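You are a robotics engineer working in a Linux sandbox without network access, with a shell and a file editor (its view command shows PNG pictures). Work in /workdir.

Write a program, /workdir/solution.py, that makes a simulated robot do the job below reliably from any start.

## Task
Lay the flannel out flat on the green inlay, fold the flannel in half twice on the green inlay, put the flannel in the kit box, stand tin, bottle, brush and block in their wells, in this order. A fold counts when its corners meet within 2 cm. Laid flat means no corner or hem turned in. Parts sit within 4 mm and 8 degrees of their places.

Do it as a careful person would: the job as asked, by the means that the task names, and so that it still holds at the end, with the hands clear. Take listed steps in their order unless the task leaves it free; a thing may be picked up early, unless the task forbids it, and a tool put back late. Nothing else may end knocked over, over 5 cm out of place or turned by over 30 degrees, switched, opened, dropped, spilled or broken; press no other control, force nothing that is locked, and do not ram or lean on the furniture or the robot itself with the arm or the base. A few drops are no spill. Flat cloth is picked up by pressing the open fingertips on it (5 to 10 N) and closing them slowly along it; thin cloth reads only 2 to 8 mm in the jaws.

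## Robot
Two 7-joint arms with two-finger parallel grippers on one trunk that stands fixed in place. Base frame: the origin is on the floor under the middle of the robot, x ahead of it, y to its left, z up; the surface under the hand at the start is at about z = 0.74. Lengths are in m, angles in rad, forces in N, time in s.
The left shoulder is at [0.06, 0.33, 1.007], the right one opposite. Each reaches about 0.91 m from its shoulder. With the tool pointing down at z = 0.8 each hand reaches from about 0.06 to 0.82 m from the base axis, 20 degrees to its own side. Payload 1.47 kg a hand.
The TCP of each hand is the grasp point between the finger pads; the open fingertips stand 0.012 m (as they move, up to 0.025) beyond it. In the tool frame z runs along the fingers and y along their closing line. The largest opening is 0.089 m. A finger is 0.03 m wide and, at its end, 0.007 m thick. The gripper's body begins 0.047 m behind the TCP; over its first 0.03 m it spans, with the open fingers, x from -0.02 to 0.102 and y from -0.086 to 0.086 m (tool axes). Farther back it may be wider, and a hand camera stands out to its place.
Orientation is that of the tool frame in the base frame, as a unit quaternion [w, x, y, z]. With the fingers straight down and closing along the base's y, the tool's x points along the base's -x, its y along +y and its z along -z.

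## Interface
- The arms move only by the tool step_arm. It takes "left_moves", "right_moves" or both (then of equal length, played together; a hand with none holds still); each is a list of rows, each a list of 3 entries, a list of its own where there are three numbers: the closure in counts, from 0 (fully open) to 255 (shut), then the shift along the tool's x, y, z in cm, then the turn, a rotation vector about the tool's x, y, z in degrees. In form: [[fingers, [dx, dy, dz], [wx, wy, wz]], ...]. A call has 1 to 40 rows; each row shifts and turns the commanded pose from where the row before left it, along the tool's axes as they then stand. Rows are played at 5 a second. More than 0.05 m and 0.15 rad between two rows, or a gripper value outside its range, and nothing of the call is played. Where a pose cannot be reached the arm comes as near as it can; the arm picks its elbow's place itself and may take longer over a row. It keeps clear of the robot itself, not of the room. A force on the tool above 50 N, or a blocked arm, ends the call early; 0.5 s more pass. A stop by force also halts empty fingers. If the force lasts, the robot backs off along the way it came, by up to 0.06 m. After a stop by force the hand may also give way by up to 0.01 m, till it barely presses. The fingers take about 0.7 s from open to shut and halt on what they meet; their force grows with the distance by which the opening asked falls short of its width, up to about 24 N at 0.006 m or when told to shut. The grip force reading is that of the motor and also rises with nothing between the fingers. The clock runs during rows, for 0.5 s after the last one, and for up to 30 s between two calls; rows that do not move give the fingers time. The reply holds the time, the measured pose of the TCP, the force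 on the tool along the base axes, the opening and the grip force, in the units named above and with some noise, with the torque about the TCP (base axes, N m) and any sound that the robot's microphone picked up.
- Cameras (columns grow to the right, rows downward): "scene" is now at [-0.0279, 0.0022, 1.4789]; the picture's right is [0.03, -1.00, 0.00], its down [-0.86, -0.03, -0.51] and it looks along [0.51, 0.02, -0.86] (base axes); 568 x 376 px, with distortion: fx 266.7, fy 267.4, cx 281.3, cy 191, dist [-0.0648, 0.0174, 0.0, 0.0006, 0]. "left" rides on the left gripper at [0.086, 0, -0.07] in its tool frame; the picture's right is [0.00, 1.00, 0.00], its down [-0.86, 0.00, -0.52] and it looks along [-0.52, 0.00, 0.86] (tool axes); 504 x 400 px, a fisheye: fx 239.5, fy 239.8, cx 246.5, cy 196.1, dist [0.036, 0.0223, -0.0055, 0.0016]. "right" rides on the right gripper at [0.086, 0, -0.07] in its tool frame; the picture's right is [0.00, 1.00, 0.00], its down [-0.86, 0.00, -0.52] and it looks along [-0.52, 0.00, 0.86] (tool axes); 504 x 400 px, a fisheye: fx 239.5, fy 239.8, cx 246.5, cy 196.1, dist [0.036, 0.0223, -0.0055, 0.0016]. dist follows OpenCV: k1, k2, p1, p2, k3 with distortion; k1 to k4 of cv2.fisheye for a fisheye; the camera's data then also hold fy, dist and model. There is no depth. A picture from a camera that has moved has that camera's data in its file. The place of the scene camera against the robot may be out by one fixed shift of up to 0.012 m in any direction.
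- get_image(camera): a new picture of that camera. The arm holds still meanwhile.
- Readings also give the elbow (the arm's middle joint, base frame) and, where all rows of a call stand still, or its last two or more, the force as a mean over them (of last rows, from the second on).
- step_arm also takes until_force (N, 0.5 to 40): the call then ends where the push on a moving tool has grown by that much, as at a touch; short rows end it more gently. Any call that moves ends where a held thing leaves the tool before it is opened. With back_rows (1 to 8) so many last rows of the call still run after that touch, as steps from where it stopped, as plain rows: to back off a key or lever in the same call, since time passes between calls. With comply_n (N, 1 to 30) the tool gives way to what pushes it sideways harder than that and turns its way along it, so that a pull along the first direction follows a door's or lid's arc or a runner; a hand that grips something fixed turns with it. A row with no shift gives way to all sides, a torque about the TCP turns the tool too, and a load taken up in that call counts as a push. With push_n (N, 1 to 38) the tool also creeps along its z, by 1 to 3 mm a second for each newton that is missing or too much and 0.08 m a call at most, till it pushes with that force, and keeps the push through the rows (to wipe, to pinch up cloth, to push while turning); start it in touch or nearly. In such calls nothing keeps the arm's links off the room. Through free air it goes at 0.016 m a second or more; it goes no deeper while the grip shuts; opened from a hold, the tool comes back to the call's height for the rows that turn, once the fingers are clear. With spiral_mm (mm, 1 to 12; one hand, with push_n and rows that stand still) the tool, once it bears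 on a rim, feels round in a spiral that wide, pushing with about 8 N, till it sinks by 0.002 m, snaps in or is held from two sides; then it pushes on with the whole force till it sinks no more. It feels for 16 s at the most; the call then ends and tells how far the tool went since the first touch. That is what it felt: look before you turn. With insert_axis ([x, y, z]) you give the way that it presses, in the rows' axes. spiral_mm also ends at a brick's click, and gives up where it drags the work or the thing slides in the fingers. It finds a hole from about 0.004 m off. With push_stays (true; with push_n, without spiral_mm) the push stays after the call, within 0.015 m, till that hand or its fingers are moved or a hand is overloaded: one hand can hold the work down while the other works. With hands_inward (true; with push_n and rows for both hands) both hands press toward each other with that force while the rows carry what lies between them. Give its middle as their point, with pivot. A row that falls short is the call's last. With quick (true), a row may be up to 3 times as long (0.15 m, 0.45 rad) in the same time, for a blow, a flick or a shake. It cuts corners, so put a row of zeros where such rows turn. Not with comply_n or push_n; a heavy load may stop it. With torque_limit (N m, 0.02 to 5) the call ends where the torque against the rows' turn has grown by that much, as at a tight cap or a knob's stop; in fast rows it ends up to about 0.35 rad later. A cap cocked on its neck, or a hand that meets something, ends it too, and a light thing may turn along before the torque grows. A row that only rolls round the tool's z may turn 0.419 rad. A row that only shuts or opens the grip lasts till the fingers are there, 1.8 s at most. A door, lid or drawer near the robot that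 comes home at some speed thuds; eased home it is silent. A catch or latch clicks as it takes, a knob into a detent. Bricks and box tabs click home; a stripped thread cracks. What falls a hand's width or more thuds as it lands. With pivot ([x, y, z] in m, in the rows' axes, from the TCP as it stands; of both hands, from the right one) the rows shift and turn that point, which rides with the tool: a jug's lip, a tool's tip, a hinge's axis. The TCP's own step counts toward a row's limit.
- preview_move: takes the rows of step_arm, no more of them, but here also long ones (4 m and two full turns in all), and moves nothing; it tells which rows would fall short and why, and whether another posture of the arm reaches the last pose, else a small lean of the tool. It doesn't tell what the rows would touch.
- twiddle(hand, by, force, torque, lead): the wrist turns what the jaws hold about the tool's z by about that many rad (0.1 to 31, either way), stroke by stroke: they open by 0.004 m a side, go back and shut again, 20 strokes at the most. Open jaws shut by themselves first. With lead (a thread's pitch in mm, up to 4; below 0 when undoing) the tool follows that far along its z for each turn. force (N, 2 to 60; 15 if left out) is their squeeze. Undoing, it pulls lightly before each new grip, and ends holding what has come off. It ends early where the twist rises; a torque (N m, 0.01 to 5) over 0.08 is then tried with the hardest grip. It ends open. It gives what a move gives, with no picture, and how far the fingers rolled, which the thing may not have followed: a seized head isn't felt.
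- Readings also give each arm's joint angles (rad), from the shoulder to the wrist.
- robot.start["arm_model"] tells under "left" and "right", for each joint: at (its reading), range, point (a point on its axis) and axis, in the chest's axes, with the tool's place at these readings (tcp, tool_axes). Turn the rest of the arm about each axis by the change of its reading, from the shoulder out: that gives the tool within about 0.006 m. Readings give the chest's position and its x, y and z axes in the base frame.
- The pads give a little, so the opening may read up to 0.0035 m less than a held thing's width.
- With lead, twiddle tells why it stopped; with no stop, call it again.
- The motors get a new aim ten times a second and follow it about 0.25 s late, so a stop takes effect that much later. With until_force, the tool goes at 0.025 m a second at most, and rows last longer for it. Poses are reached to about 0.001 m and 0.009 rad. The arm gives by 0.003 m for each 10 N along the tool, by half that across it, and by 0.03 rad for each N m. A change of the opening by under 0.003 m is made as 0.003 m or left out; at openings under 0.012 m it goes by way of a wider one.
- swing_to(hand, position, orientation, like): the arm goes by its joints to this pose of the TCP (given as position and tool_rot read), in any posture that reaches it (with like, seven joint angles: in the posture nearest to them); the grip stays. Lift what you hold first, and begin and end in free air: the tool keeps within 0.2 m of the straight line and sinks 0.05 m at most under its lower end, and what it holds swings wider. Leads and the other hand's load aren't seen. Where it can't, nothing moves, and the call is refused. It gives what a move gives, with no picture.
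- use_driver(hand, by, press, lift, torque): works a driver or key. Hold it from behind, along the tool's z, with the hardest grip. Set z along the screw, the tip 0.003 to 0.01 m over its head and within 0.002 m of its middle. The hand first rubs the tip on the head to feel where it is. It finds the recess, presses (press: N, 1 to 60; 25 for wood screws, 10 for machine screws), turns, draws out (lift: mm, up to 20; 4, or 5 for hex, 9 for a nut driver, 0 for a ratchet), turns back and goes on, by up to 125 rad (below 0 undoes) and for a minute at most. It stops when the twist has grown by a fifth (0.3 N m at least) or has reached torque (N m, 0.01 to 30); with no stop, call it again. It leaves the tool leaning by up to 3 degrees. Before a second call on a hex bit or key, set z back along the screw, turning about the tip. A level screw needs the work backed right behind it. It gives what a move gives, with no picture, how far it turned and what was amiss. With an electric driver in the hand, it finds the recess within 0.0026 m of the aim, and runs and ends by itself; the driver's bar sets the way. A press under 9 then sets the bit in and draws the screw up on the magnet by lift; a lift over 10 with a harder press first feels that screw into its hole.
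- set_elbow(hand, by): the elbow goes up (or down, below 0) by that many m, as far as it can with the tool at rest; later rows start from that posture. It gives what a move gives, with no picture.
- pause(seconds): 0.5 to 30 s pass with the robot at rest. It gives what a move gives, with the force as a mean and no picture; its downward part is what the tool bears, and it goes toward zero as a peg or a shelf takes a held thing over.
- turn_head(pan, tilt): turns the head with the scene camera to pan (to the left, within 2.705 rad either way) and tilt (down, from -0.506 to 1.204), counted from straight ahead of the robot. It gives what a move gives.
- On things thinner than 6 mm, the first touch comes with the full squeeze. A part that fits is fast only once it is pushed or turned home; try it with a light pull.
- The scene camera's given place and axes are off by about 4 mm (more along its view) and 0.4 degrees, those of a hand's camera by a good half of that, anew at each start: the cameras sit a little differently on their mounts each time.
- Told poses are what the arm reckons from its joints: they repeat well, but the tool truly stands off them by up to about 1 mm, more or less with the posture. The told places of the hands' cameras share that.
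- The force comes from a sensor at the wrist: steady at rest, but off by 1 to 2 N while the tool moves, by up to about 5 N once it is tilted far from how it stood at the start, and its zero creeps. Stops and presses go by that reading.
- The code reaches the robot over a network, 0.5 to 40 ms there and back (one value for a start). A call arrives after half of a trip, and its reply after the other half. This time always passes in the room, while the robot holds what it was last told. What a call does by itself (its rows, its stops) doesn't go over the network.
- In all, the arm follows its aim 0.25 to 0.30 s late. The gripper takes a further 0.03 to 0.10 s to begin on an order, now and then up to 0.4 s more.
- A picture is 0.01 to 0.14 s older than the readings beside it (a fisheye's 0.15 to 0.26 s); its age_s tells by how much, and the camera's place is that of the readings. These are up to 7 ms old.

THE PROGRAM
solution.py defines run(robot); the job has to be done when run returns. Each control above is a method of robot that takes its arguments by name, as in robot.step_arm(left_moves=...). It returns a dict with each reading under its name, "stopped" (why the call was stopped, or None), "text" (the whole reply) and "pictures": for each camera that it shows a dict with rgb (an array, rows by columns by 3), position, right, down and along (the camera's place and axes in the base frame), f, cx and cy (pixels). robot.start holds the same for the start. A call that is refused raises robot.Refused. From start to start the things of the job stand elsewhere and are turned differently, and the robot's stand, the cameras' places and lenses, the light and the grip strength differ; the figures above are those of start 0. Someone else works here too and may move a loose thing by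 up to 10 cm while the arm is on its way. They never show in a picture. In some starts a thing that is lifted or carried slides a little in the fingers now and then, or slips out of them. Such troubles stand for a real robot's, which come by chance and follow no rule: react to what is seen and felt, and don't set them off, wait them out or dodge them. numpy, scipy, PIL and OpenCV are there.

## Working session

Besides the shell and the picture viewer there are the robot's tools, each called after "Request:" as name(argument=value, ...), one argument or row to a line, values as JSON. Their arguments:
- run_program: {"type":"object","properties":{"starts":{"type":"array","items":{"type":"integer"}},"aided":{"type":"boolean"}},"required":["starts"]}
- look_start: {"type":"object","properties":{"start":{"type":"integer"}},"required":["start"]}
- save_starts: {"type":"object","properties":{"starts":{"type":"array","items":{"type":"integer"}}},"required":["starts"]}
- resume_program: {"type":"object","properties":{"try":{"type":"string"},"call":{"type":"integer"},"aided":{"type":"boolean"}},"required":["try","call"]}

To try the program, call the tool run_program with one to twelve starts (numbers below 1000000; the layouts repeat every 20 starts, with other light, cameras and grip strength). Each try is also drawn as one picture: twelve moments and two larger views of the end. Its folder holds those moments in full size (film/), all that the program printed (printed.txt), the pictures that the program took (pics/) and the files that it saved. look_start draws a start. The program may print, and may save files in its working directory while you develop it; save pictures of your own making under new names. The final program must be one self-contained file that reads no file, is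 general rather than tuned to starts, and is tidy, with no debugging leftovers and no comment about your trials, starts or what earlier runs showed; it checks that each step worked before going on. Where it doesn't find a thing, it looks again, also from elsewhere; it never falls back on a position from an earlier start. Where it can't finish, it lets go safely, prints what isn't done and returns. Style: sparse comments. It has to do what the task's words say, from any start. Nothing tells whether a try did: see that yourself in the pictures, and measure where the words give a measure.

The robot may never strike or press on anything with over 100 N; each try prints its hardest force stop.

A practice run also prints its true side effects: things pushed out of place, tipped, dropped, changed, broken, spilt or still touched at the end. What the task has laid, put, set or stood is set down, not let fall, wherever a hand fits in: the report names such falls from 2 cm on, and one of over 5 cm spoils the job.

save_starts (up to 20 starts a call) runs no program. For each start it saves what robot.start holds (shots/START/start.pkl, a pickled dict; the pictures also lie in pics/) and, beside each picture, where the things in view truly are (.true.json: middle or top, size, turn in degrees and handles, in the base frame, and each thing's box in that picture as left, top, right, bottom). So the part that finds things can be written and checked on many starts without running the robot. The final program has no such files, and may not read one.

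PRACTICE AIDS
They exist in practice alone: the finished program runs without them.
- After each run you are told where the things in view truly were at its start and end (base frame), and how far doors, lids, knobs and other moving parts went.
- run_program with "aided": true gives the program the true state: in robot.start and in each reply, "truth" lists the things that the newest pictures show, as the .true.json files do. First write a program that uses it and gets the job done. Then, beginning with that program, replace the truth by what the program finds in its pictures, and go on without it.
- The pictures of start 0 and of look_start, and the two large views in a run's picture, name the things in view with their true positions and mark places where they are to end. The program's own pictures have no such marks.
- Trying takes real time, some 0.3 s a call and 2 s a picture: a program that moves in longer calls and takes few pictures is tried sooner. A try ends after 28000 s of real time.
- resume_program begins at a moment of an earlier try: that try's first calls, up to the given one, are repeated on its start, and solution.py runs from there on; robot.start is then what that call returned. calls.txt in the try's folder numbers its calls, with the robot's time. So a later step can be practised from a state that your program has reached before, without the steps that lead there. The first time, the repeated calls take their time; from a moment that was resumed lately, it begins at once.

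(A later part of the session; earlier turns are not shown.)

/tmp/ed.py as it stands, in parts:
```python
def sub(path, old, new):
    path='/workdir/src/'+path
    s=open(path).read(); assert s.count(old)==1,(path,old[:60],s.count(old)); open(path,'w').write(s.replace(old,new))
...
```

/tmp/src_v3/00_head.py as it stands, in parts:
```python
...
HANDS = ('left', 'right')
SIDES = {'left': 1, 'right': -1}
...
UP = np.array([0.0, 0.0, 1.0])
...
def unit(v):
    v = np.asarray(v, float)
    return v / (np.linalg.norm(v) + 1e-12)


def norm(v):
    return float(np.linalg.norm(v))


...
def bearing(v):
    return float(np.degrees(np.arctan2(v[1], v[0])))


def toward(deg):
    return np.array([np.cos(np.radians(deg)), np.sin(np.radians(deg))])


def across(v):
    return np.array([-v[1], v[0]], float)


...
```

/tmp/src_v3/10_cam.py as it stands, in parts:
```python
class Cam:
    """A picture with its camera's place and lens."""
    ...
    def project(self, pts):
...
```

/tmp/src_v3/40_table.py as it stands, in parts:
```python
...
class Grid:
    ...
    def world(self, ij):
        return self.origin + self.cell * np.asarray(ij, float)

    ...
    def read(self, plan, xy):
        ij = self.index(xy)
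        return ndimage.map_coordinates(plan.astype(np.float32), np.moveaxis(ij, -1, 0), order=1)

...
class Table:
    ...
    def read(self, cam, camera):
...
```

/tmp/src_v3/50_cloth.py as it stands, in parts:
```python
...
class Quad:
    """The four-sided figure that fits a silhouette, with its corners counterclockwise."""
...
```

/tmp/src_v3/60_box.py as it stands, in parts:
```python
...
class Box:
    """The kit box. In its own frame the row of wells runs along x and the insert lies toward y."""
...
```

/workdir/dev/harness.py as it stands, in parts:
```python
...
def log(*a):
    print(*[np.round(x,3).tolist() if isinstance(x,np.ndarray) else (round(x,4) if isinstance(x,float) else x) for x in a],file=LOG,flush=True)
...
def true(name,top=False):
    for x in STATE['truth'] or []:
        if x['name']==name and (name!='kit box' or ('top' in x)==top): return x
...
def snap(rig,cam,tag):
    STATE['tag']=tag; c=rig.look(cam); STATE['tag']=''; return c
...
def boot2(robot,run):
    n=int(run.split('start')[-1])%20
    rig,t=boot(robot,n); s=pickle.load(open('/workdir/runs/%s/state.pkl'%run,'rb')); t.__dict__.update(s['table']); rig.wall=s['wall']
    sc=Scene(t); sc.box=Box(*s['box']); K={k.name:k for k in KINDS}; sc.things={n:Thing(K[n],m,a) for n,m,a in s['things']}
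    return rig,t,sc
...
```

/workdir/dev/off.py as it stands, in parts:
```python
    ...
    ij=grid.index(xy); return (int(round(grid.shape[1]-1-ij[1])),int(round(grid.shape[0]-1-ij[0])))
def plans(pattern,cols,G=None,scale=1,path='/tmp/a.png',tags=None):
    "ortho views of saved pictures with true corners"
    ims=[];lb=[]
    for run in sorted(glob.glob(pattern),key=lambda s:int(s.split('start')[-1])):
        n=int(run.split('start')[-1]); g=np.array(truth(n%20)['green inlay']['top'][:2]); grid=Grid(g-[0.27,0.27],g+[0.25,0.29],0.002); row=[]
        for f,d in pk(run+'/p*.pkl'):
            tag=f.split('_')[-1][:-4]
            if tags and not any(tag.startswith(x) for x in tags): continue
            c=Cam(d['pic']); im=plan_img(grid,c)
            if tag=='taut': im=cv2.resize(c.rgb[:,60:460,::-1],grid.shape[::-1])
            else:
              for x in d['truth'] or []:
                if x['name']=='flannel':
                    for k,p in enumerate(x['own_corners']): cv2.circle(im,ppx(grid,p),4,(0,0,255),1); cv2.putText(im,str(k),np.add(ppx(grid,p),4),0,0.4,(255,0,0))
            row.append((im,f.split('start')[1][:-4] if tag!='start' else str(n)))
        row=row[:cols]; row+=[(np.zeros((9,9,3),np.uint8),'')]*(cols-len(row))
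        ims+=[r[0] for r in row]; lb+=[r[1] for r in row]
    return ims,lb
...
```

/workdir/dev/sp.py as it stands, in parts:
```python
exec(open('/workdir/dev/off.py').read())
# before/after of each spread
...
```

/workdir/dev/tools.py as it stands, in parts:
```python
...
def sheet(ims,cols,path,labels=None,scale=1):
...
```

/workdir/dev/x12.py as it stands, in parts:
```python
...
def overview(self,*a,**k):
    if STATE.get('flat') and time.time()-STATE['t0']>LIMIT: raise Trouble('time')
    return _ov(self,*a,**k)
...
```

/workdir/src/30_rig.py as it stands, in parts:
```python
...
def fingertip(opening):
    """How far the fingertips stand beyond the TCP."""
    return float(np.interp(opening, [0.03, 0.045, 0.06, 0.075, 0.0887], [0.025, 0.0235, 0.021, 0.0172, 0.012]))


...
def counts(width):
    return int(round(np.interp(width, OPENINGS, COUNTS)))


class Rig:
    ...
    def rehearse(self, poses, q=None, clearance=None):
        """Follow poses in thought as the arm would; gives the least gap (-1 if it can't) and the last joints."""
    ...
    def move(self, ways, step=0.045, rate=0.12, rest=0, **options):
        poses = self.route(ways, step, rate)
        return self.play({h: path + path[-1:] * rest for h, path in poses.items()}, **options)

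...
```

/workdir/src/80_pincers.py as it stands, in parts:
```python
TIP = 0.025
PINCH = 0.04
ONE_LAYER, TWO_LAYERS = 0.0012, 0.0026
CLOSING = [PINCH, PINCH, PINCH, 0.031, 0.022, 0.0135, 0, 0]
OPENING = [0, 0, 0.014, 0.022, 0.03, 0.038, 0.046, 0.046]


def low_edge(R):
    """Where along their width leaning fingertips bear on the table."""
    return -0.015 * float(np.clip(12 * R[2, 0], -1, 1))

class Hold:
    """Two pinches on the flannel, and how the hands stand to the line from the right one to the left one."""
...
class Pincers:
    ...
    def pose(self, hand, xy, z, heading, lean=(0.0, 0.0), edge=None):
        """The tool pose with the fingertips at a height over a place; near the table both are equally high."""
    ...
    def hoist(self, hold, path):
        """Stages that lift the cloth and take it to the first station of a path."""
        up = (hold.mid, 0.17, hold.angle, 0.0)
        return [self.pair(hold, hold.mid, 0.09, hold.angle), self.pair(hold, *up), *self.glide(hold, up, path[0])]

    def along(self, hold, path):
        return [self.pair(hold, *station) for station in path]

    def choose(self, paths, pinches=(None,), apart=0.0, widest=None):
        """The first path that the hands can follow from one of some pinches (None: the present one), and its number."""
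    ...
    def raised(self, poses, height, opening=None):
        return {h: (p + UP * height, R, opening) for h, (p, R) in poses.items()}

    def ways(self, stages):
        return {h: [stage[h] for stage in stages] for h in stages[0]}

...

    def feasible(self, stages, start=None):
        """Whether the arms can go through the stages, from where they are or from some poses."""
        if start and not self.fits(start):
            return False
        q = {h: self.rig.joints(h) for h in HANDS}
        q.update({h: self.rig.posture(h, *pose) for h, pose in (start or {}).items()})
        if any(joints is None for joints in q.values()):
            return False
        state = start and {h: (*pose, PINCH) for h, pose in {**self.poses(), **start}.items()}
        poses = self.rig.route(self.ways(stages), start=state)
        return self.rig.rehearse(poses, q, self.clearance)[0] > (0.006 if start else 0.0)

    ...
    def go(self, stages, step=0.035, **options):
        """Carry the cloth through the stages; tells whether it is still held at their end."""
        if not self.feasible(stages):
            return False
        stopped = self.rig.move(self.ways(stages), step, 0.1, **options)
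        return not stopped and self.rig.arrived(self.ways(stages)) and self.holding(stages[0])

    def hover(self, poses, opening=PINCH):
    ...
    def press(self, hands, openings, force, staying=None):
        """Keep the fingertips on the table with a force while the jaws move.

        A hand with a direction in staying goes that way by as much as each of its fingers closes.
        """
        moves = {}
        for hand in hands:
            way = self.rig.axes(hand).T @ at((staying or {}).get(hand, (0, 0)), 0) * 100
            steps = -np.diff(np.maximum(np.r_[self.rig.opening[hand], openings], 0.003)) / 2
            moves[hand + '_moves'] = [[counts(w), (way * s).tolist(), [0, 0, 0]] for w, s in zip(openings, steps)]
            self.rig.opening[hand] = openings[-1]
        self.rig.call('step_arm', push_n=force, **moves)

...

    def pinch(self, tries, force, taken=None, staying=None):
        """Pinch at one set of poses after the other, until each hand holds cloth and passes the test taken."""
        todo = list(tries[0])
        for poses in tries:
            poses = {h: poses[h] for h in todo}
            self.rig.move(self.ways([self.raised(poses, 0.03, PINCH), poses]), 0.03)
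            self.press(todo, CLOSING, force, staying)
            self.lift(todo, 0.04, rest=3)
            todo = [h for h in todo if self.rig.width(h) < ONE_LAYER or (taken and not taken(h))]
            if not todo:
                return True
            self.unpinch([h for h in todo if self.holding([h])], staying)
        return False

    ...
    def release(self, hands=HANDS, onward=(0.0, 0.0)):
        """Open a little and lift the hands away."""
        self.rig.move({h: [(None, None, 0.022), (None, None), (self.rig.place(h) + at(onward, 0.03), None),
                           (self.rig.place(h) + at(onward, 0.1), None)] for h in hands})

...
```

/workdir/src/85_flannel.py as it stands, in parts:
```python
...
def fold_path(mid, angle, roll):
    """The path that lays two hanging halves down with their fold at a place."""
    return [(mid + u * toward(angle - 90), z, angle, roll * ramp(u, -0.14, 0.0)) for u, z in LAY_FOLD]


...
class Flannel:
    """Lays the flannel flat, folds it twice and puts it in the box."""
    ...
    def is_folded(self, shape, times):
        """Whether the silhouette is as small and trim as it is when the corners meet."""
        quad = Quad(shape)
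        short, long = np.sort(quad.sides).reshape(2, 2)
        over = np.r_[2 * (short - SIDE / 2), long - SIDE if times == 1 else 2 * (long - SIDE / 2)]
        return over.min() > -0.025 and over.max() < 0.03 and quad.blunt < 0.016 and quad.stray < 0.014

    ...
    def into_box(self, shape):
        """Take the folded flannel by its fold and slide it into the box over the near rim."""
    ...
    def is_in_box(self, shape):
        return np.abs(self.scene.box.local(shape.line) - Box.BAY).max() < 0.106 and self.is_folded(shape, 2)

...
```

```bash
cd /workdir && awk '/^# 41 /,/^# 70 /' runs/048_start43/log.txt | cut -c1-200 | head -60; echo; awk '/^# 119 /,/^# 128 /' runs/048_start47/log.txt | cut -c1-330;  awk '/^# 137 /,/^# 145 /' runs/048_start54/log.txt | cut -c1-330
```

```text
# 41 get_image left t=None (2)  
VIEW 41 area 0.29 sides [250, 172, 37, 297] diag [309, 193] blunt 48 stray 27 | open 0.28 d [90, 179, 232, 162, 269, 141] 
# 42 step_arm  t=59.2 (5)   l [0.3328, -0.004, 0.8586] F[0.1, 0.2, 0.2] w0.04/0.1
# 43 get_image left t=None (2)  
# 44 step_arm  t=60.6 (4)   l [0.3342, -0.0038, 0.769] F[-0.1, 0.3, -0.1] w0.04/0.0
# 45 step_arm  t=68.2 (55)   l [0.3351, -0.0057, 0.7657] F[-1.0, 1.0, 8.6] w0.0026/3.4
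# 46 step_arm  t=69.6 (12)   l [0.3346, -0.0042, 0.8027] F[0.0, 0.4, 0.3] w0.0026/3.0
# 47 step_arm  t=70.7 (10)   l [0.3347, -0.004, 0.7707] F[0.2, 0.4, 0.5] w0.0026/3.1
# 48 step_arm  t=73.9 (26)   l [0.3351, -0.0047, 0.7643] F[-0.4, 1.7, 7.2] w0.0467/1.1
# 49 step_arm  t=74.7 (7)   l [0.3339, -0.0038, 0.7914] F[-0.1, 0.4, 0.3] w0.0464/0.0
UNPINCH 49
UNPINCH 49
# 50 step_arm  t=75.8 (5)   l [0.338, -0.0006, 0.7692] F[-0.2, 0.0, 0.4] w0.0403/0.0
# 51 step_arm  t=78.8 (27)   l [0.3391, -0.0026, 0.7656] F[-0.2, 0.7, 7.6] w0.0026/27.8
# 52 step_arm  t=80.2 (14)   l [0.3372, -0.0012, 0.8016] F[-0.4, 0.2, 0.3] w0.0026/27.4
   SHORT {'left': 0.005} ["left joints allow a turn about the tool's z of: [2.443, -3.84]"] [0.607, 0.169, 0.264, 2.379, -0.079, 0.604, -0.684]
# 53 step_arm  t=81.3 (13)   l [0.3372, -0.0011, 0.7708] F[-0.3, 0.3, 0.6] w0.0026/28.0
# 54 step_arm  t=84.5 (26)   l [0.3379, -0.0013, 0.7642] F[-0.5, 1.5, 6.9] w0.0464/0.9
# 55 step_arm  t=85.4 (7)   l [0.3367, -0.0007, 0.7915] F[-0.3, 0.4, 0.3] w0.0464/0.1
UNPINCH 55
UNPINCH 55
# 56 step_arm  t=86.6 (6)   l [0.3409, 0.0036, 0.7691] F[-0.1, 0.2, 0.5] w0.0403/0.0
# 57 step_arm  t=98.8 (92)   l [0.3426, 0.0024, 0.7659] F[-0.1, 1.2, 7.8] w0.0026/8.8
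# 58 step_arm  t=100.1 (14)   l [0.3413, 0.0038, 0.8008] F[-0.3, 0.1, 0.4] w0.0026/7.6
   SHORT {'left': 0.005} ["left joints allow a turn about the tool's z of: [2.443, -3.84]"] [0.578, 0.168, 0.278, 2.382, -0.077, 0.602, -0.702]
# 59 step_arm  t=101.3 (11)   l [0.3415, 0.0042, 0.7716] F[-0.2, 0.3, 0.7] w0.0026/8.0
# 60 step_arm  t=103.7 (17)   l [0.3415, 0.0029, 0.7645] F[-1.7, 0.7, 6.3] w0.0467/0.7
# 61 step_arm  t=104.4 (5)   l [0.3404, 0.0044, 0.7913] F[-0.5, 0.4, 0.7] w0.0464/0.0
UNPINCH 61
UNPINCH 61
# 62 step_arm  t=105.6 (8)   l [0.3464, 0.0085, 0.7695] F[-0.5, 0.1, 0.6] w0.0403/0.1
# 63 step_arm  t=113.0 (63)   l [0.3463, 0.0074, 0.7663] F[-0.9, 0.6, 6.7] w0.0035/8.2
# 64 step_arm  t=114.3 (15)   l [0.3463, 0.0087, 0.8026] F[-0.3, 0.3, 0.3] w0.0032/8.3
# 65 step_arm  t=115.5 (12)   l [0.3454, 0.0086, 0.7706] F[-0.3, 0.2, 0.8] w0.0032/7.8
# 66 step_arm  t=117.8 (20)   l [0.3465, 0.0084, 0.7646] F[-0.7, 2.0, 6.9] w0.0464/0.8
# 67 step_arm  t=118.6 (5)   l [0.3451, 0.0098, 0.7918] F[-0.5, 0.0, 0.2] w0.0461/0.0
UNPINCH 67
UNPINCH 67
PINCH 67 False [0.0461]
DRAW 67 False
# 68 step_arm  t=120.4 (3)   l [0.3454, 0.0094, 0.8919] F[-0.6, -0.2, 0.5] w0.0221/0.0
ABANDON 68
# 69 step_arm  t=121.5 (3)   r [0.3997, -0.2399, 0.99] F[0.0, -0.3, 0.4] w0.0406/0.1
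# 70 step_arm  t=123.9 (5)   l [0.3878, 0.1514, 1.0761] F[0.1, 0.5, 0.2] w0.04/0.0

# 119 step_arm  t=229.0 (7)   l [0.5583, 0.2069, 0.8634] F[0.0, 0.1, 0.0] w0.0372/0.1 r [0.5547, 0.086, 0.8654] F[-0.3, -0.7, -0.1] w0.0363/0.1
# 120 get_image left t=None (2)  
# 121 get_image right t=None (1)  
# 122 step_arm  t=230.7 (5)   l [0.5579, 0.2082, 0.7738] F[0.1, 0.0, 0.2] w0.0372/0.1 r [0.5566, 0.0862, 0.7739] F[-0.4, -0.8, -0.1] w0.0363/0.1
# 123 step_arm  t=233.0 (26)   l [0.5436, 0.2059, 0.769] F[1.7, 0.2, 6.5] w0.0036/20.8 r [0.5416, 0.0884, 0.7696] F[1.1, -1.1, 6.0] w0.0092/20.9
# 124 step_arm  t=235.3 (27)   l [0.4391, 0.2059, 0.9543] F[0.1, 0.0, -0.2] w0.0036/20.9 r [0.4382, 0.0926, 0.9547] F[-0.5, -0.6, -0.2] w0.0088/20.0
   SHORT {'left': 0.004, 'right': 0.003} ["left joints allow a turn about the tool's z of: [5.76, -1.571]", "right joints allow a turn about the tool's z of: [0.698, -6.109]"] [0.126, -0.251, 0.058, 2.365, 0.33, 1.014, 1.562] [0.559, 0.215, 0.241, 1.876, 0.168, 0.885, 2.281]
GOFAIL 124 [0.0036, 0.0088]
# 125 step_arm  t=239.8 (48)   l [0.5204, 0.2572, 0.7978] F[-0.1, 0.1, 0.1] w0.0036/20.7 r [0.52, 0.1448, 0.7988] F[-0.3, -0.8, -0.3] w0.0088/19.7
# 126 step_arm  t=242.3 (19)   l [0.5202, 0.2577, 0.898] F[0.0, 0.0, 0.1] w0.0225/0.1 r [0.521, 0.1447, 0.8981] F[-0.4, -1.3, -0.3] w0.0221/0.0
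ABANDON 126
INTO_BOX 126 
# 127 step_arm  t=244.3 (5)   l [0.4007, 0.4595, 0.9901] F[0.1, 0.0, 0.0] w0.0403/0.1
# 128 step_arm  t=247.4 (7)   r [0.3294, -0.1476, 0.9578] F[-0.6, -0.3, 0.2] w0.0407/0.0
# 137 step_arm  t=275.2 (6)   l [0.5834, 0.2334, 0.8636] F[0.1, -0.6, -0.3] w0.0376/0.0 r [0.5738, 0.1116, 0.8649] F[-0.4, -0.2, -0.1] w0.0364/0.0
# 138 get_image left t=None (1)  
# 139 get_image right t=None (2)  
# 140 step_arm  t=276.9 (5)   l [0.581, 0.2328, 0.7737] F[0.1, -0.4, -0.3] w0.0376/0.1 r [0.5742, 0.1116, 0.7746] F[-0.2, -0.1, -0.2] w0.0364/0.0
# 141 step_arm  t=279.3 (26)   l [0.5671, 0.2317, 0.7697] F[1.8, -0.8, 6.3] w0.004/8.3 r [0.5599, 0.1155, 0.7691] F[0.8, -0.7, 6.1] w0.0032/28.2
# 142 step_arm  t=281.6 (33)   l [0.4618, 0.2353, 0.9544] F[0.1, -0.4, -0.1] w0.004/8.3 r [0.4552, 0.1247, 0.9539] F[-0.4, -0.2, -0.3] w0.0029/28.1
   SHORT {'left': 0.004, 'right': 0.005} ["left joints allow a turn about the tool's z of: [4.538, -1.571]", "right joints allow a turn about the tool's z of: [0.698, -6.109]"] [0.113, -0.183, -0.007, 2.293, 0.298, 1.04, 1.464] [0.723, 0.316, 0.091, 1.738, 0.178, 0.901, 2.34]
GOFAIL 142 [0.004, 0.0029]
# 143 step_arm  t=285.5 (51)   l [0.5304, 0.2868, 0.7966] F[0.0, -0.3, -0.1] w0.004/7.6 r [0.5311, 0.1739, 0.7971] F[-0.7, -0.1, -0.1] w0.0029/28.0
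# 144 step_arm  t=287.6 (14)   l [0.5308, 0.2874, 0.8983] F[0.1, -0.2, 0.0] w0.0221/0.0 r [0.5307, 0.1744, 0.8973] F[-0.2, -0.1, 0.0] w0.0228/0.1
ABANDON 144
INTO_BOX 144 
# 145 step_arm  t=289.6 (4)   l [0.4207, 0.5104, 0.9896] F[-0.1, 0.0, 0.0] w0.0404/0.1
```

```bash
cd /workdir && cp -r src /tmp/src_v4 && cat /tmp/ed.py && cat dev/h2.py | head -20 && cat mk.sh && sed -n 1,60p src/60_box.py && sed -n 95,135p src/40_table.py | head -5; grep -n "def " src/40_table.py src/72_scene.py; sed -n '/def view/,/def calibrate/p' src/40_table.py
```

```text
def sub(path, old, new):
    path='/workdir/src/'+path
    s=open(path).read(); assert s.count(old)==1,(path,old[:60],s.count(old)); open(path,'w').write(s.replace(old,new))
def cut(path, start, end, new):
    path='/workdir/src/'+path
    s=open(path).read(); a=s.index(start); b=s.index(end,a) if end else len(s); open(path,'w').write(s[:a]+new+s[b:])
FULL={'tin':'polish tin','bottle':'cleaner bottle','brush':'round brush','block':'buffing block'}
def cmp(th):
    x=th and true(FULL[th.kind.name])
    return th and (th.kind.name,np.round(th.mid,4).tolist(),'tilt %.1f match %.2f'%(th.tilt,th.match),x and ('err',np.round((th.mid-x['centre'])*1e3,1).tolist(),x['tilt']))
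def wrapm(cls,name,after,tag=None):
    f=getattr(cls,name)
    def g(self,*a,**k):
        if tag: STATE['tag']=tag
        r=f(self,*a,**k); after(self,r,*a); return r
    setattr(cls,name,g)
wrapm(Scene,'survey',lambda s,r,*a:log('SURVEY',s.box.mid,s.box.yaw,*[cmp(t) for t in s.things.values()]),'survey')
wrapm(Scene,'inspect',lambda s,r,*a:log('INSPECT',cmp(r)),'insp')
wrapm(Scene,'study_box',lambda s,r,*a:log('BOX',s.box.mid.round(4).tolist(),s.box.yaw,true('kit box') and true('kit box')['centre']),'box')
wrapm(Scene,'is_seated',lambda s,r,k,c:log('SEATED',r,k.name,s.box.well(k.name).round(4).tolist(),true(FULL[k.name])))
for nm in('seat','stand','lay'): wrapm(Stower,'plan_'+nm,lambda s,r,th,nm=nm:log('PLAN',nm,r and (np.round(th.held_from(*r[0]).axis,2).tolist(),np.round(r[1].mid,3).tolist(),round(aim_of(r[0][1])[0]))))
wrapm(Stower,'pick',lambda s,r,*a:log('PICK',r),'pre')
wrapm(Stower,'carry',lambda s,r,*a:log('CARRY',r))
wrapm(Stower,'insert',lambda s,r,*a:log('INSERT',r))
def cloth_obstacle(t,cam):
    m=cloth_plan(t,cam)[0]; g=t.grid; d=(ndimage.distance_transform_edt(~m)*g.cell).astype(np.float32); f=Scene.distance
#!/bin/sh
cd /workdir; cat src/*.py dev/harness.py "$@" > solution.py; python3 -m py_compile solution.py; date
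def box_distance(points, half):
    d = np.abs(points) - half
    return np.linalg.norm(np.maximum(d, 0), axis=-1) + np.minimum(d.max(-1), 0)


class Box:
    """The kit box. In its own frame the row of wells runs along x and the insert lies toward y."""

    HALF = np.array([0.106, 0.136])
    RIM, INSERT, FLOOR = 0.03, 0.027, 0.008
    BAY, BAY_HALF = np.array([0.0, -0.033]), np.array([0.1, 0.097])
    ROW = 0.097
    WELLS = {'tin': (-0.066, 0.023), 'bottle': (-0.016, 0.012), 'brush': (0.029, 0.018), 'block': (0.075, 0.0135)}

    def __init__(self, mid, yaw, z):
        self.mid, self.yaw, self.z = np.array(mid, float), float(yaw), z
        self.seen = {}

    def world(self, uv):
        return self.mid + np.asarray(uv) @ spin(self.yaw)[:2, :2].T

    def local(self, xy):
        return (np.asarray(xy)[..., :2] - self.mid) @ spin(self.yaw)[:2, :2]

    def well(self, name):
        return self.world((self.WELLS[name][0], self.ROW))

    def distance(self, points):
        uv, z = self.local(points), points[..., 2:] - self.z
        outer = box_distance(np.concatenate([uv, z], -1), np.r_[self.HALF, self.RIM])
        bay = box_distance(np.concatenate([uv - self.BAY, z - 1 - self.FLOOR], -1), np.r_[self.BAY_HALF, 1])
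        return np.maximum(outer, -bay)

    @classmethod
    def search(cls, table, cam):
        """The box in one picture, by its dark insert beside the pale bay; None if it doesn't show."""
        grid = Grid((table.low[0] - 0.1, table.rig.wall), table.high + (0.2, 0.0), 0.004)
        grey = (np.abs(cam.red - 0.15) < 0.2) & (np.abs(cam.blue - 0.1) < 0.17)
        dark = grey & (cam.level < 0.58) & (cam.red + cam.blue > 0.1) & ~cam.hidden
        pale = (cam.red > 0.15) & (cam.red < 0.39) & (cam.blue < -0.12) | (cam.blue < -0.55)
        dark, pale = (grid.warp(cam, image, table.z + cls.INSERT) for image in (dark, pale))
        steps = np.arange(-64, 65) * grid.cell
        offsets = np.stack(np.meshgrid(steps, steps, indexing='ij'), -1)
        best = (0.0, None)
        for yaw in range(0, 360, 4):
            uv = offsets @ spin(yaw)[:2, :2]
            insert = box_distance(uv, (0.1, 0.033))
            bay = box_distance(uv + (0, 0.13), (0.09, 0.08)) < 0
            ring = (insert > 0.004) & (insert < 0.016)
            kernel = (insert < 0) / np.sum(insert < 0) - ring / ring.sum()
            score = cv2.filter2D(dark, -1, kernel, borderType=cv2.BORDER_CONSTANT)
            score += 0.4 * cv2.filter2D(pale, -1, bay / bay.sum(), borderType=cv2.BORDER_CONSTANT)
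            if score.max() > best[0]:
                row = grid.world(np.unravel_index(np.argmax(score), score.shape))
                best = (score.max(), cls(row - cls.ROW * toward(yaw + 90), yaw, table.z))
        return best[1] if best[0] > 0.8 else None

    def edges(self):
        """Points and outward normals, in the box's frame, of each well's mouth and of the insert's outline."""
        def rectangle(mid, half, n):
            cam.hidden = own_gripper(cam, self.rig.place(camera), self.rig.axes(camera), self.rig.width(camera))
        if camera not in self.balance:
            self.weigh(cam, camera)
        cam.cast = self.balance.get(camera, self.balance['scene'])
        cam.red, cam.blue, cam.value = tints(cam, cam.cast)
src/40_table.py:7:    def __init__(self, low, high, cell):
src/40_table.py:12:    def world(self, ij):
src/40_table.py:15:    def index(self, xy):
src/40_table.py:18:    def warp(self, cam, image, z, fill=0.0):
src/40_table.py:23:    def read(self, plan, xy):
src/40_table.py:27:    def outline(self, mask):
src/40_table.py:32:def disc(radius):
src/40_table.py:37:def grow(mask, radius):
src/40_table.py:41:def shrink(mask, radius):
src/40_table.py:45:def largest(mask):
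src/40_table.py:52:def tints(cam, balance=(0.0, 0.0), blur=0.7):
src/40_table.py:59:def own_gripper(cam, p, R, opening):
src/40_table.py:74:    def __init__(self, rig):
src/40_table.py:81:    def weigh(self, cam, camera):
src/40_table.py:91:    def read(self, cam, camera):
src/40_table.py:105:    def look(self, camera):
src/40_table.py:108:    def on_inlay(self, xy, margin=0.0):
src/40_table.py:111:    def vantage(self, hand, xy, height, heading, lean=13.0):
src/40_table.py:116:    def parking(self, hand):
src/40_table.py:121:    def park(self, *hands):
src/40_table.py:124:    def view(self, hand, xy, height, heading, lean=13.0, opening=0.0887):
src/40_table.py:132:    def survey(self, cam):
src/40_table.py:150:    def find(self):
src/40_table.py:163:    def border(self, cam):
src/40_table.py:187:    def fit_mounts(self, cams):
src/40_table.py:194:        def misfit(v):
src/40_table.py:211:    def calibrate(self):
src/72_scene.py:7:    def __init__(self, table):
src/72_scene.py:13:    def survey(self, wanted=()):
src/72_scene.py:35:    def find_box(self):
src/72_scene.py:45:    def spot_box(self, cam):
src/72_scene.py:49:    def empty_wells(self):
src/72_scene.py:52:    def around(self, xy):
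src/72_scene.py:70:    def inspect(self, kind):
src/72_scene.py:84:    def study_box(self, *wells):
src/72_scene.py:99:    def seat(self, kind, yaw=0.0):
src/72_scene.py:104:    def in_well(self, thing):
src/72_scene.py:108:    def is_seated(self, kind, cams):
src/72_scene.py:112:    def distance(self, points, skip=None):
src/72_scene.py:118:    def clearance(self, hand, q, opening, skip=None, held=None):
    def view(self, hand, xy, height, heading, lean=13.0, opening=0.0887):
        """A picture of a place from a hand's camera, or None if the hand can't get there."""
        try:
            pose = self.vantage(hand, xy, height, heading, lean)
        except Unreachable:
            return None
        return self.look(hand) if self.rig.fly({hand: [(*pose, opening)]}) else None

    def survey(self, cam):
        """Find the inlay and the table's right end, where the wall stands, in a scene picture."""
        grid = Grid((0.1, -1.0), (1.2, 0.8), 0.004)
        green = grid.warp(cam, (np.abs(cam.red) < 0.09) & (np.abs(cam.blue) < 0.1) & (cam.value > 40), self.z) > 0.5
        green = largest(grow(shrink(green, 2), 2))
        if green.sum() * grid.cell ** 2 < 0.08:
            return False
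        points = grid.xy[green]
        low, high = points.min(0), points.max(0)
        if np.any(high - low < 0.42) or np.any(high - low > 0.56):
            return False
        self.low, self.high, self.mid = low, high, (low + high) / 2
        wood = grid.warp(cam, (cam.red > 0.3) & (cam.blue < -0.14), self.z) > 0.5
        wood = grow(shrink(wood, 2), 2)[np.abs(grid.xy[:, 0, 0] - self.mid[0]) < 0.24]
        self.rig.wall = float(np.percentile(grid.xy[0, wood[wood.any(1)].argmax(1), 1], 20)) + WALL_MARGIN
        self.grid = Grid((self.low[0] - 0.06, self.rig.wall), self.high + (0.12, 0.2), 0.002)
        return True

    def find(self):
        """Survey the table from the start's picture, or else with the hands aside and the head turned about."""
        cam = Cam(self.rig.now['pictures']['scene'])
        for pan, tilt in ((0.2, 1.0), (-0.15, 0.9), (0.45, 0.9), (0.0, 0.75), (0.0, 1.2)):
            if self.survey(self.read(cam, 'scene')):
                return
            self.balance.clear()
            for hand in HANDS:
                self.rig.fly({hand: [(np.array([0.33, 0.36 * SIDES[hand], self.z + 0.3]), aim(0))]})
            self.rig.call('turn_head', pan=pan, tilt=tilt)
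            cam = self.rig.look('scene')
        raise Trouble('the green inlay is not to be seen')

    def border(self, cam):
        """Pixels on the inlay's border, and the side that each lies on: near, right, far, left."""
        offsets = np.arange(-0.035, 0.0351, 0.0005)
        rgb = (cam.rgb / 255.0) ** 2.2
        warmth = rgb[..., 0] - rgb[..., 1] * np.exp(2.2 * cam.cast[0])
        pixels, sides = [], []
        for side in range(4):
            axis, out = side % 2, np.eye(3)[side % 2] * (1 if side > 1 else -1)
            run = np.arange(self.low[1 - axis] + 0.03, self.high[1 - axis] - 0.03, 0.006)
            spots = np.full((len(run), 3), self.z)
            spots[:, axis], spots[:, 1 - axis] = (self.high if side > 1 else self.low)[axis], run
            lines = spots[:, None] + offsets[:, None] * out
            red, warm, hidden = cam.sample(cam.red, lines), cam.sample(warmth, lines), cam.sample(cam.hidden, lines, 1.0)
            for line, tint, level, unseen in zip(lines, red, warm, hidden):
                i = int(np.argmax(tint > 0.22))
                if not 14 <= i < len(offsets) - 16 or unseen[i - 14:i + 16].any():
                    continue
                if np.abs(tint[i - 14:i - 8]).max() < 0.1 and tint[i + 8:i + 16].min() > 0.34:
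                    low, high = level[i - 12:i - 8].mean(), level[i + 8:i + 12].mean()
                    share = np.clip((level[i - 8:i + 9] - low) / (high - low), -0.1, 1.1)
                    pixels.append(cam.project(line[i + 8] - out * 0.0005 * (share.sum() - 0.5)))
                    sides.append(side)
        return np.reshape(pixels, (-1, 2)), np.array(sides, int)

    def fit_mounts(self, cams):
        """The hand cameras' mount errors under which the inlay's border is one rectangle in all pictures."""
        seen = [(HANDS.index(hand), cam, *self.border(cam)) for hand, cam in cams]
        seen = [(k, cam, cam.rays(px) @ cam.rot, sides) for k, cam, px, sides in seen if len(sides) > 10]
        scale = np.r_[[0.002] * 3, [0.004] * 3]
        rough = np.r_[self.low - self.mid, self.high - self.mid, 0.0]

        def misfit(v):
            parts = [v[:12], (v[12:] - rough) / 0.02]
            for k, cam, rays, sides in seen:
                cam.mounted(v[6 * k:6 * k + 6] * scale)
                d = rays @ cam.rot.T
                distance = (self.z - cam.pos[2]) / d[:, 2]
                xy = ((cam.pos + d * distance[:, None])[:, :2] - self.mid) @ turn(UP * v[16])[:2, :2]
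                off = xy[np.arange(len(sides)), sides % 2] - v[12:16][sides]
                parts.append(off * -d[:, 2] / (0.002 * distance + 0.0004))
            return np.concatenate(parts)

        best = optimize.least_squares(misfit, np.r_[np.zeros(12), rough], loss='soft_l1').x
        self.mount.update(left=best[:6] * scale, right=best[6:12] * scale)
        self.rig.wall += (best[13] + best[15]) / 2
        self.low, self.high = self.mid + best[12:14], self.mid + best[14:16]
        self.mid = (self.low + self.high) / 2

    def calibrate(self):
```

```bash
cd /workdir && cat > /tmp/e.py <<'EOF'
exec(open('/tmp/ed.py').read())
f='80_pincers.py'
sub(f,"""CLOSING = [PINCH, PINCH, PINCH, 0.031, 0.022, 0.0135, 0, 0]
OPENING = [0, 0, 0.014, 0.022, 0.03, 0.038, 0.046, 0.046]
""","""OPENING = [0, 0, 0.014, 0.022, 0.03, 0.038, 0.046, 0.046]


def closing(opening):
    return [opening, opening, *np.linspace(opening, 0.0135, round(opening / 0.01)), 0, 0]
""")
sub(f,"""            steps = -np.diff(np.maximum(np.r_[self.rig.opening[hand], openings], 0.003)) / 2
            moves[hand + '_moves'] = [[counts(w), (way * s).tolist(), [0, 0, 0]] for w, s in zip(openings, steps)]
""","""            widths = np.maximum(np.r_[self.rig.opening[hand], openings], 0.003)
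            shifts = [way * (old - new) / 2 + 100 * UP * (fingertip(old) - fingertip(new)) for old, new in zip(widths, widths[1:])]
            moves[hand + '_moves'] = [[counts(w), shift.tolist(), [0, 0, 0]] for w, shift in zip(openings, shifts)]
""")
sub(f,"""    def pinch(self, tries, force, taken=None, staying=None):""","""    def pinch(self, tries, force, taken=None, staying=None, opening=PINCH):""")
sub(f,"""            poses = {h: poses[h] for h in todo}
            self.rig.move(self.ways([self.raised(poses, 0.03, PINCH), poses]), 0.03)
            self.press(todo, CLOSING, force, staying)
""","""            poses = {h: poses[h] for h in todo}
            self.rig.move(self.ways([self.raised(poses, 0.03, opening), self.raised(poses, fingertip(opening) - TIP)]), 0.03)
            self.press(todo, closing(opening), force, staying)
""")
sub(f,"""    def feasible(self, stages, start=None):""","""    def feasible(self, stages, start=None, margin=None):""")
sub(f,"""        return self.rig.rehearse(poses, q, self.clearance)[0] > (0.006 if start else 0.0)""",
"""        return self.rig.rehearse(poses, q, self.clearance)[0] > (margin or (0.006 if start else 0.0))""")
sub(f,"""        if not self.feasible(stages):
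            return False
        stopped""","""        if not self.feasible(stages, margin=-0.009):
            return False
        stopped""")
EOF
python /tmp/e.py
cat > dev/y1.py <<'EOF'
# fold 2 + box from a once-folded moment
P=dict(run='048_start47',W=0.075,F=10,inset=0.015,box=True,dz=-0.012,SW=0.036)
exec(open('/workdir/dev/param.py').read())
def cor(tag,rig=None):
    if rig: snap(rig,'left',tag)
    f=true('flannel')
    if not f: log(tag,None); return
    C=np.array(f['own_corners']); log('C',tag,'xy %.0f'%(1e3*max(norm((a-b)[:2]) for a in C for b in C)),np.round(1e3*(C-(0,0,.74))).astype(int).tolist()); return C
def run(robot):
    rig,t,sc=boot2(robot,P['run']); fl=Flannel(sc); hands=fl.hands; log(P)
    shape=fl.overview(fl.home+(0.01,0),0.42,0.005); C0=cor('once')
    quad = Quad(shape)
    k = min(np.argsort(quad.sides)[2:], key=lambda side: -quad.middles[side] @ toward(115))
    e = across(unit(quad.middles[k - 1] - quad.middles[k - 3])); e *= np.sign(e @ toward(115))
    hem = quad.middles[k] - 0.002 * across(e)
    ends=(hem-P['inset']*e,hem-0.144*e); mid=fl.home+(0.09,-0.05)
    poses={h: hands.pose(h, xy, 0.003, bearing(e) + flip, -SIDES[h] * 15 * e) for h, xy, flip in zip(HANDS, ends, (0,180))}
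    path=[(m,z+P['dz']*(z>0.05),a,r) for m,z,a,r in fold_path(mid,90,0)]
    log('choose',hands.choose([path],[poses],15.0)[1])
    hands.hover(poses,P['W']); hands.pinch([poses],P['F'],opening=P['W'])
    C1=cor('pinched',rig); log('along hem',np.round(1e3*(C1-C0)[:,:2]@across(e)),'z0',C0[:,2])
    hold=Hold(hands.poses(),15.0)
    hands.go(hands.hoist(hold,path),0.03,rest=2); snap(rig,'scene','hang'); cor('hang')
    hands.go(hands.along(hold,path),0.028); hands.release(HANDS,(0.02,0))
    shape=fl.overview(mid-(0.055,0),0.26,0.008); cor('fold2'); fl.is_folded(shape,2)
    if P['box']:
        fl.into_box(shape); shape=fl.overview(sc.box.world(Box.BAY),0.3,0.016); cor('box'); fl.is_in_box(shape)
    print(*[l for l in open('log.txt') if not l.startswith(('#','   '))],sep='')
EOF
echo "" > dev/param.py; ./mk.sh dev/h2.py dev/h3.py dev/y1.py
```

```text
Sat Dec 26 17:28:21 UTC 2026
```

Request:
resume_program(
  try="048_start47",
  call=103,
  aided=true,
)

```text
start 47: the program ran to its end; ended at 255 s after 27 calls; force stops 0; side effects: none; picture: runs/049_start47/film.png
truly, at the start (base frame, m): flannel middle [0.433, 0.14, 0.756], its own corners [[0.543, 0.164, 0.741], [0.435, 0.138, 0.741], [0.283, 0.102, 0.741], [0.439, 0.207, 0.741]], 25% lying open; green inlay top [0.47, 0.15, 0.74], turned -90.0 degrees; kit box top [0.402, -0.146, 0.746], turned 175.0 degrees; kit box middle [0.4, -0.179, 0.755], turned 175.0 degrees; polish tin middle [0.594, -0.255, 0.763], turned -42.0 degrees; cleaner bottle middle [0.598, -0.379, 0.751], turned -172.0 degrees; round brush middle [0.594, -0.171, 0.773], turned -83.0 degrees; buffing block middle [0.576, -0.051, 0.752], turned 109.0 degrees; small goods board middle [0.598, -0.207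, 0.743], turned -83.0 degrees
truly, at the end (base frame, m): flannel middle [0.406, -0.142, 0.749], its own corners [[0.345, -0.051, 0.753], [0.345, -0.053, 0.751], [0.342, -0.063, 0.748], [0.342, -0.066, 0.747]], 26% lying open; green inlay top [0.47, 0.15, 0.74], turned -90.0 degrees; kit box top [0.402, -0.146, 0.746], turned 175.0 degrees; kit box middle [0.4, -0.179, 0.755], turned 175.0 degrees; polish tin middle [0.594, -0.255, 0.763], turned -42.0 degrees; cleaner bottle middle [0.598, -0.379, 0.751], turned -172.0 degrees; round brush middle [0.594, -0.171, 0.773], turned -83.0 degrees; buffing block middle [0.576, -0.051, 0.752], turned 109.0 degrees; small goods board middle [0.598, -0.207, 0.743], turned -83.0 degrees; purple t-shirt middle [0.463, 0.73, 0.772], its own corners (two of the hem, then the upper outer ends) [[0.384, 0.725, 0.741], [0.456, 0.734, 0.741], [0.512, 0.631, 0.741], [0.408, 0.806, 0.741]], the middle of its top edge [0.547, 0.707, 0.745], 20% lying open
{'run': '048_start47', 'W': 0.075, 'F': 10, 'inset': 0.015, 'box': True, 'dz': -0.012, 'SW': 0.036}
VIEW 3 area 0.52 sides [158, 320, 156, 314] diag [352, 355] blunt 5 stray 3 | open 0.51 d [6, 313, 4, 314, 318, 309] 
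C once xy 318 [[293, 211, 6], [299, 210, 4], [582, 343, 1], [578, 343, 3]]
choose 0
PINCH 7 True [0.004, 0.0044]
C pinched xy 235 [[332, 233, 6], [336, 231, 4], [547, 328, 1], [538, 326, 4]]
along hem [-45.0, -42.0, 38.0, 43.0] z0 [0.746, 0.744, 0.741, 0.743]
C hang xy 30 [[286, 228, 40], [295, 223, 35], [305, 213, 33], [315, 220, 45]]
VIEW 15 area 0.28 sides [164, 169, 159, 161] diag [230, 232] blunt 11 stray 8 | open 0.27 d [5, 20, 18, 23, 26, 19] 
C fold2 xy 25 [[422, 231, 6], [422, 226, 4], [425, 206, 1], [439, 217, 1]]
FOLDED 2 True
INTO_BOX 24 
VIEW 27 area 0.27 sides [176, 156, 153, 159] diag [228, 227] blunt 12 stray 10 | open 0.26 d [3, 11, 3, 16, 13, 14] 
C box xy 15 [[345, -51, 13], [345, -53, 11], [342, -63, 8], [342, -66, 7]]
FOLDED 2 False
INBOX False [0.088, 0.1]
```

```bash
cd /workdir && ls runs/049_start47 && cat > dev/pv.py <<'EOF'
exec(open('/workdir/dev/off.py').read())
# raw pictures of a run: pv.py glob cols scale tags...
ims=[];lb=[]
for d0 in sum([sorted(glob.glob('runs/'+g)) for g in sys.argv[1].split(',')],[]):
  for f in sorted(glob.glob(d0+'/p0*.pkl')+glob.glob(d0+'/p[1-9]*.pkl')):
    tag=f.split('_')[-1][:-4]
    if tag not in sys.argv[4:]: continue
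    d=pickle.load(open(f,'rb')); i=d['pic']['rgb'][...,::-1].copy(); cam=Cam(d['pic'])
    x=[x for x in d['truth'] or [] if x['name']=='flannel']
    if x and (d['cam']=='scene' or tag=='over'):
        c=cam.project(np.array(x[0]['centre'],float)); h=70 if d['cam']=='scene' else 120
        M=np.float32([[200/h,0,200-c[0]*200/h],[0,200/h,200-c[1]*200/h]]); i=cv2.warpAffine(i,M,(504,400),flags=cv2.INTER_CUBIC)
    else: M=np.float32([[1,0,0],[0,1,0]])
    if x:
        for k,p in enumerate(x[0]['own_corners']):
            q=(M@np.r_[cam.project(np.array(p,float)),1]).astype(int).tolist(); cv2.circle(i,q,3,(0,0,255),1); cv2.putText(i,str(k),(q[0]+4,q[1]+4),0,0.45,(255,0,0))
    ims.append(cv2.resize(i,None,fx=float(sys.argv[3]),fy=float(sys.argv[3]),interpolation=cv2.INTER_AREA)); lb.append(d0[5:8]+'/'+d0.split('start')[-1]+' '+f.split('/')[-1][1:-4])
sheet(ims,int(sys.argv[2]),'/tmp/a.png',lb,1)
EOF
python dev/pv.py '049_*' 3 1 pinched hang over; grep -v "^   " runs/049_start47/log.txt | cut -c1-200 | sed -n 5,40p
```

```text
calls.txt
film
film.png
log.txt
p003_over.pkl
p008_pinched.pkl
p010_hang.pkl
p015_over.pkl
p017_hover.pkl
p018_hover.pkl
p027_over.pkl
pics
printed.txt
solution.py
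VIEW 3 area 0.52 sides [158, 320, 156, 314] diag [352, 355] blunt 5 stray 3 | open 0.51 d [6, 313, 4, 314, 318, 309] 
C once xy 318 [[293, 211, 6], [299, 210, 4], [582, 343, 1], [578, 343, 3]]
choose 0
# 4 step_arm  t=195.9 (5)   l [0.4472, 0.2571, 0.8609] F[0.0, -0.1, 0.0] w0.0748/0.0 r [0.4949, 0.1555, 0.8629] F[-0.8, -0.9, 0.0] w0.0748/0.1
# 5 step_arm  t=197.4 (6)   l [0.447, 0.2579, 0.7635] F[0.0, 0.0, -0.1] w0.0748/0.1 r [0.495, 0.1555, 0.7631] F[-0.3, -0.9, -0.2] w0.0748/0.1
# 6 step_arm  t=206.2 (88)   l [0.4489, 0.2582, 0.7689] F[-0.7, -0.2, 10.2] w0.004/2.8 r [0.4951, 0.1586, 0.7695] F[-2.3, -2.6, 11.6] w0.0063/7.4
# 7 step_arm  t=207.5 (16)   l [0.447, 0.2583, 0.8038] F[0.1, -0.2, -0.2] w0.004/2.9 r [0.4951, 0.156, 0.8011] F[-0.7, -0.4, -0.1] w0.0044/3.8
PINCH 7 True [0.004, 0.0044]
# 8 get_image left t=None (3)  
C pinched xy 235 [[332, 233, 6], [336, 231, 4], [547, 328, 1], [538, 326, 4]]
along hem [-45.0, -42.0, 38.0, 43.0] z0 [0.746, 0.744, 0.741, 0.743]
# 9 step_arm  t=211.3 (41)   l [0.3105, 0.2064, 0.9311] F[0.0, -0.2, -0.2] w0.004/3.3 r [0.3104, 0.0936, 0.9307] F[-0.5, -0.3, -0.2] w0.0044/3.4
# 10 get_image scene t=None (2)  
C hang xy 30 [[286, 228, 40], [295, 223, 35], [305, 213, 33], [315, 220, 45]]
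# 11 step_arm  t=214.5 (35)   l [0.5507, 0.206, 0.7758] F[0.1, -0.7, 0.3] w0.004/2.8 r [0.5494, 0.0936, 0.7764] F[-0.5, 0.0, 1.6] w0.004/2.6
# 12 step_arm  t=216.3 (14)   l [0.57, 0.2061, 0.8762] F[-0.2, 0.1, -0.1] w0.0225/0.0 r [0.569, 0.0936, 0.8759] F[-0.5, -1.2, 0.2] w0.0221/0.0
# 13 step_arm  t=218.3 (4)   r [0.4, -0.2396, 0.9897] F[-0.6, -0.7, -0.3] w0.0399/0.0
# 14 step_arm  t=220.6 (5)   l [0.4219, 0.1509, 0.916] F[-0.2, 0.2, 0.0] w0.0407/0.1
# 15 get_image left t=None (2)  
VIEW 15 area 0.28 sides [164, 169, 159, 161] diag [230, 232] blunt 11 stray 8 | open 0.27 d [5, 20, 18, 23, 26, 19] 
C fold2 xy 25 [[422, 231, 6], [422, 226, 4], [425, 206, 1], [439, 217, 1]]
FOLDED 2 True
# 16 step_arm  t=223.1 (6)   l [0.571, 0.211, 0.8633] F[0.1, 0.0, 0.1] w0.0376/0.1 r [0.5746, 0.0896, 0.8627] F[-0.4, -1.1, 0.0] w0.0367/0.0
# 17 get_image left t=None (2)  
# 18 get_image right t=None (2)  
# 19 step_arm  t=224.8 (5)   l [0.5704, 0.2102, 0.7746] F[0.2, -0.1, 0.4] w0.0376/0.0 r [0.5763, 0.0889, 0.7742] F[-0.1, -0.9, 0.1] w0.0367/0.1
# 20 step_arm  t=227.1 (23)   l [0.5566, 0.207, 0.7692] F[1.7, -0.3, 6.2] w0.0036/20.8 r [0.5604, 0.0928, 0.7697] F[0.1, -1.1, 6.6] w0.0071/16.2
# 21 step_arm  t=229.4 (26)   l [0.4518, 0.2015, 0.9544] F[0.1, 0.0, -0.1] w0.0032/21.1 r [0.4555, 0.0897, 0.9535] F[-0.3, -0.5, 0.0] w0.0063/14.0
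# 22 step_arm  t=233.8 (44)   l [0.2764, -0.0818, 1.0269] F[0.1, 0.1, 0.0] w0.0032/21.2 r [0.2685, -0.1925, 1.027] F[-0.2, -0.5, -0.4] w0.0063/14.1
# 23 step_arm  t=248.9 (149)   l [0.4646, -0.0968, 0.7847] F[-0.2, 0.1, 0.2] w0.0032/20.7 r [0.456, -0.208, 0.7844] F[-0.5, -0.8, 0.4] w0.0063/13.4
# 24 step_arm  t=250.7 (13)   l [0.4652, -0.0961, 0.8837] F[0.3, 0.2, -0.3] w0.0221/0.1 r [0.4561, -0.2072, 0.8837] F[-0.3, -0.4, -0.7] w0.0225/0.1
INTO_BOX 24 
# 25 step_arm  t=253.0 (5)   l [0.4008, 0.4604, 0.991] F[0.1, 0.2, 0.0] w0.0399/0.1
# 26 step_arm  t=255.4 (4)   r [0.3299, -0.1464, 0.9568] F[-0.3, -0.9, -0.1] w0.0407/0.1
# 27 get_image right t=None (2)  
VIEW 27 area 0.27 sides [176, 156, 153, 159] diag [228, 227] blunt 12 stray 10 | open 0.26 d [3, 11, 3, 16, 13, 14] 
```

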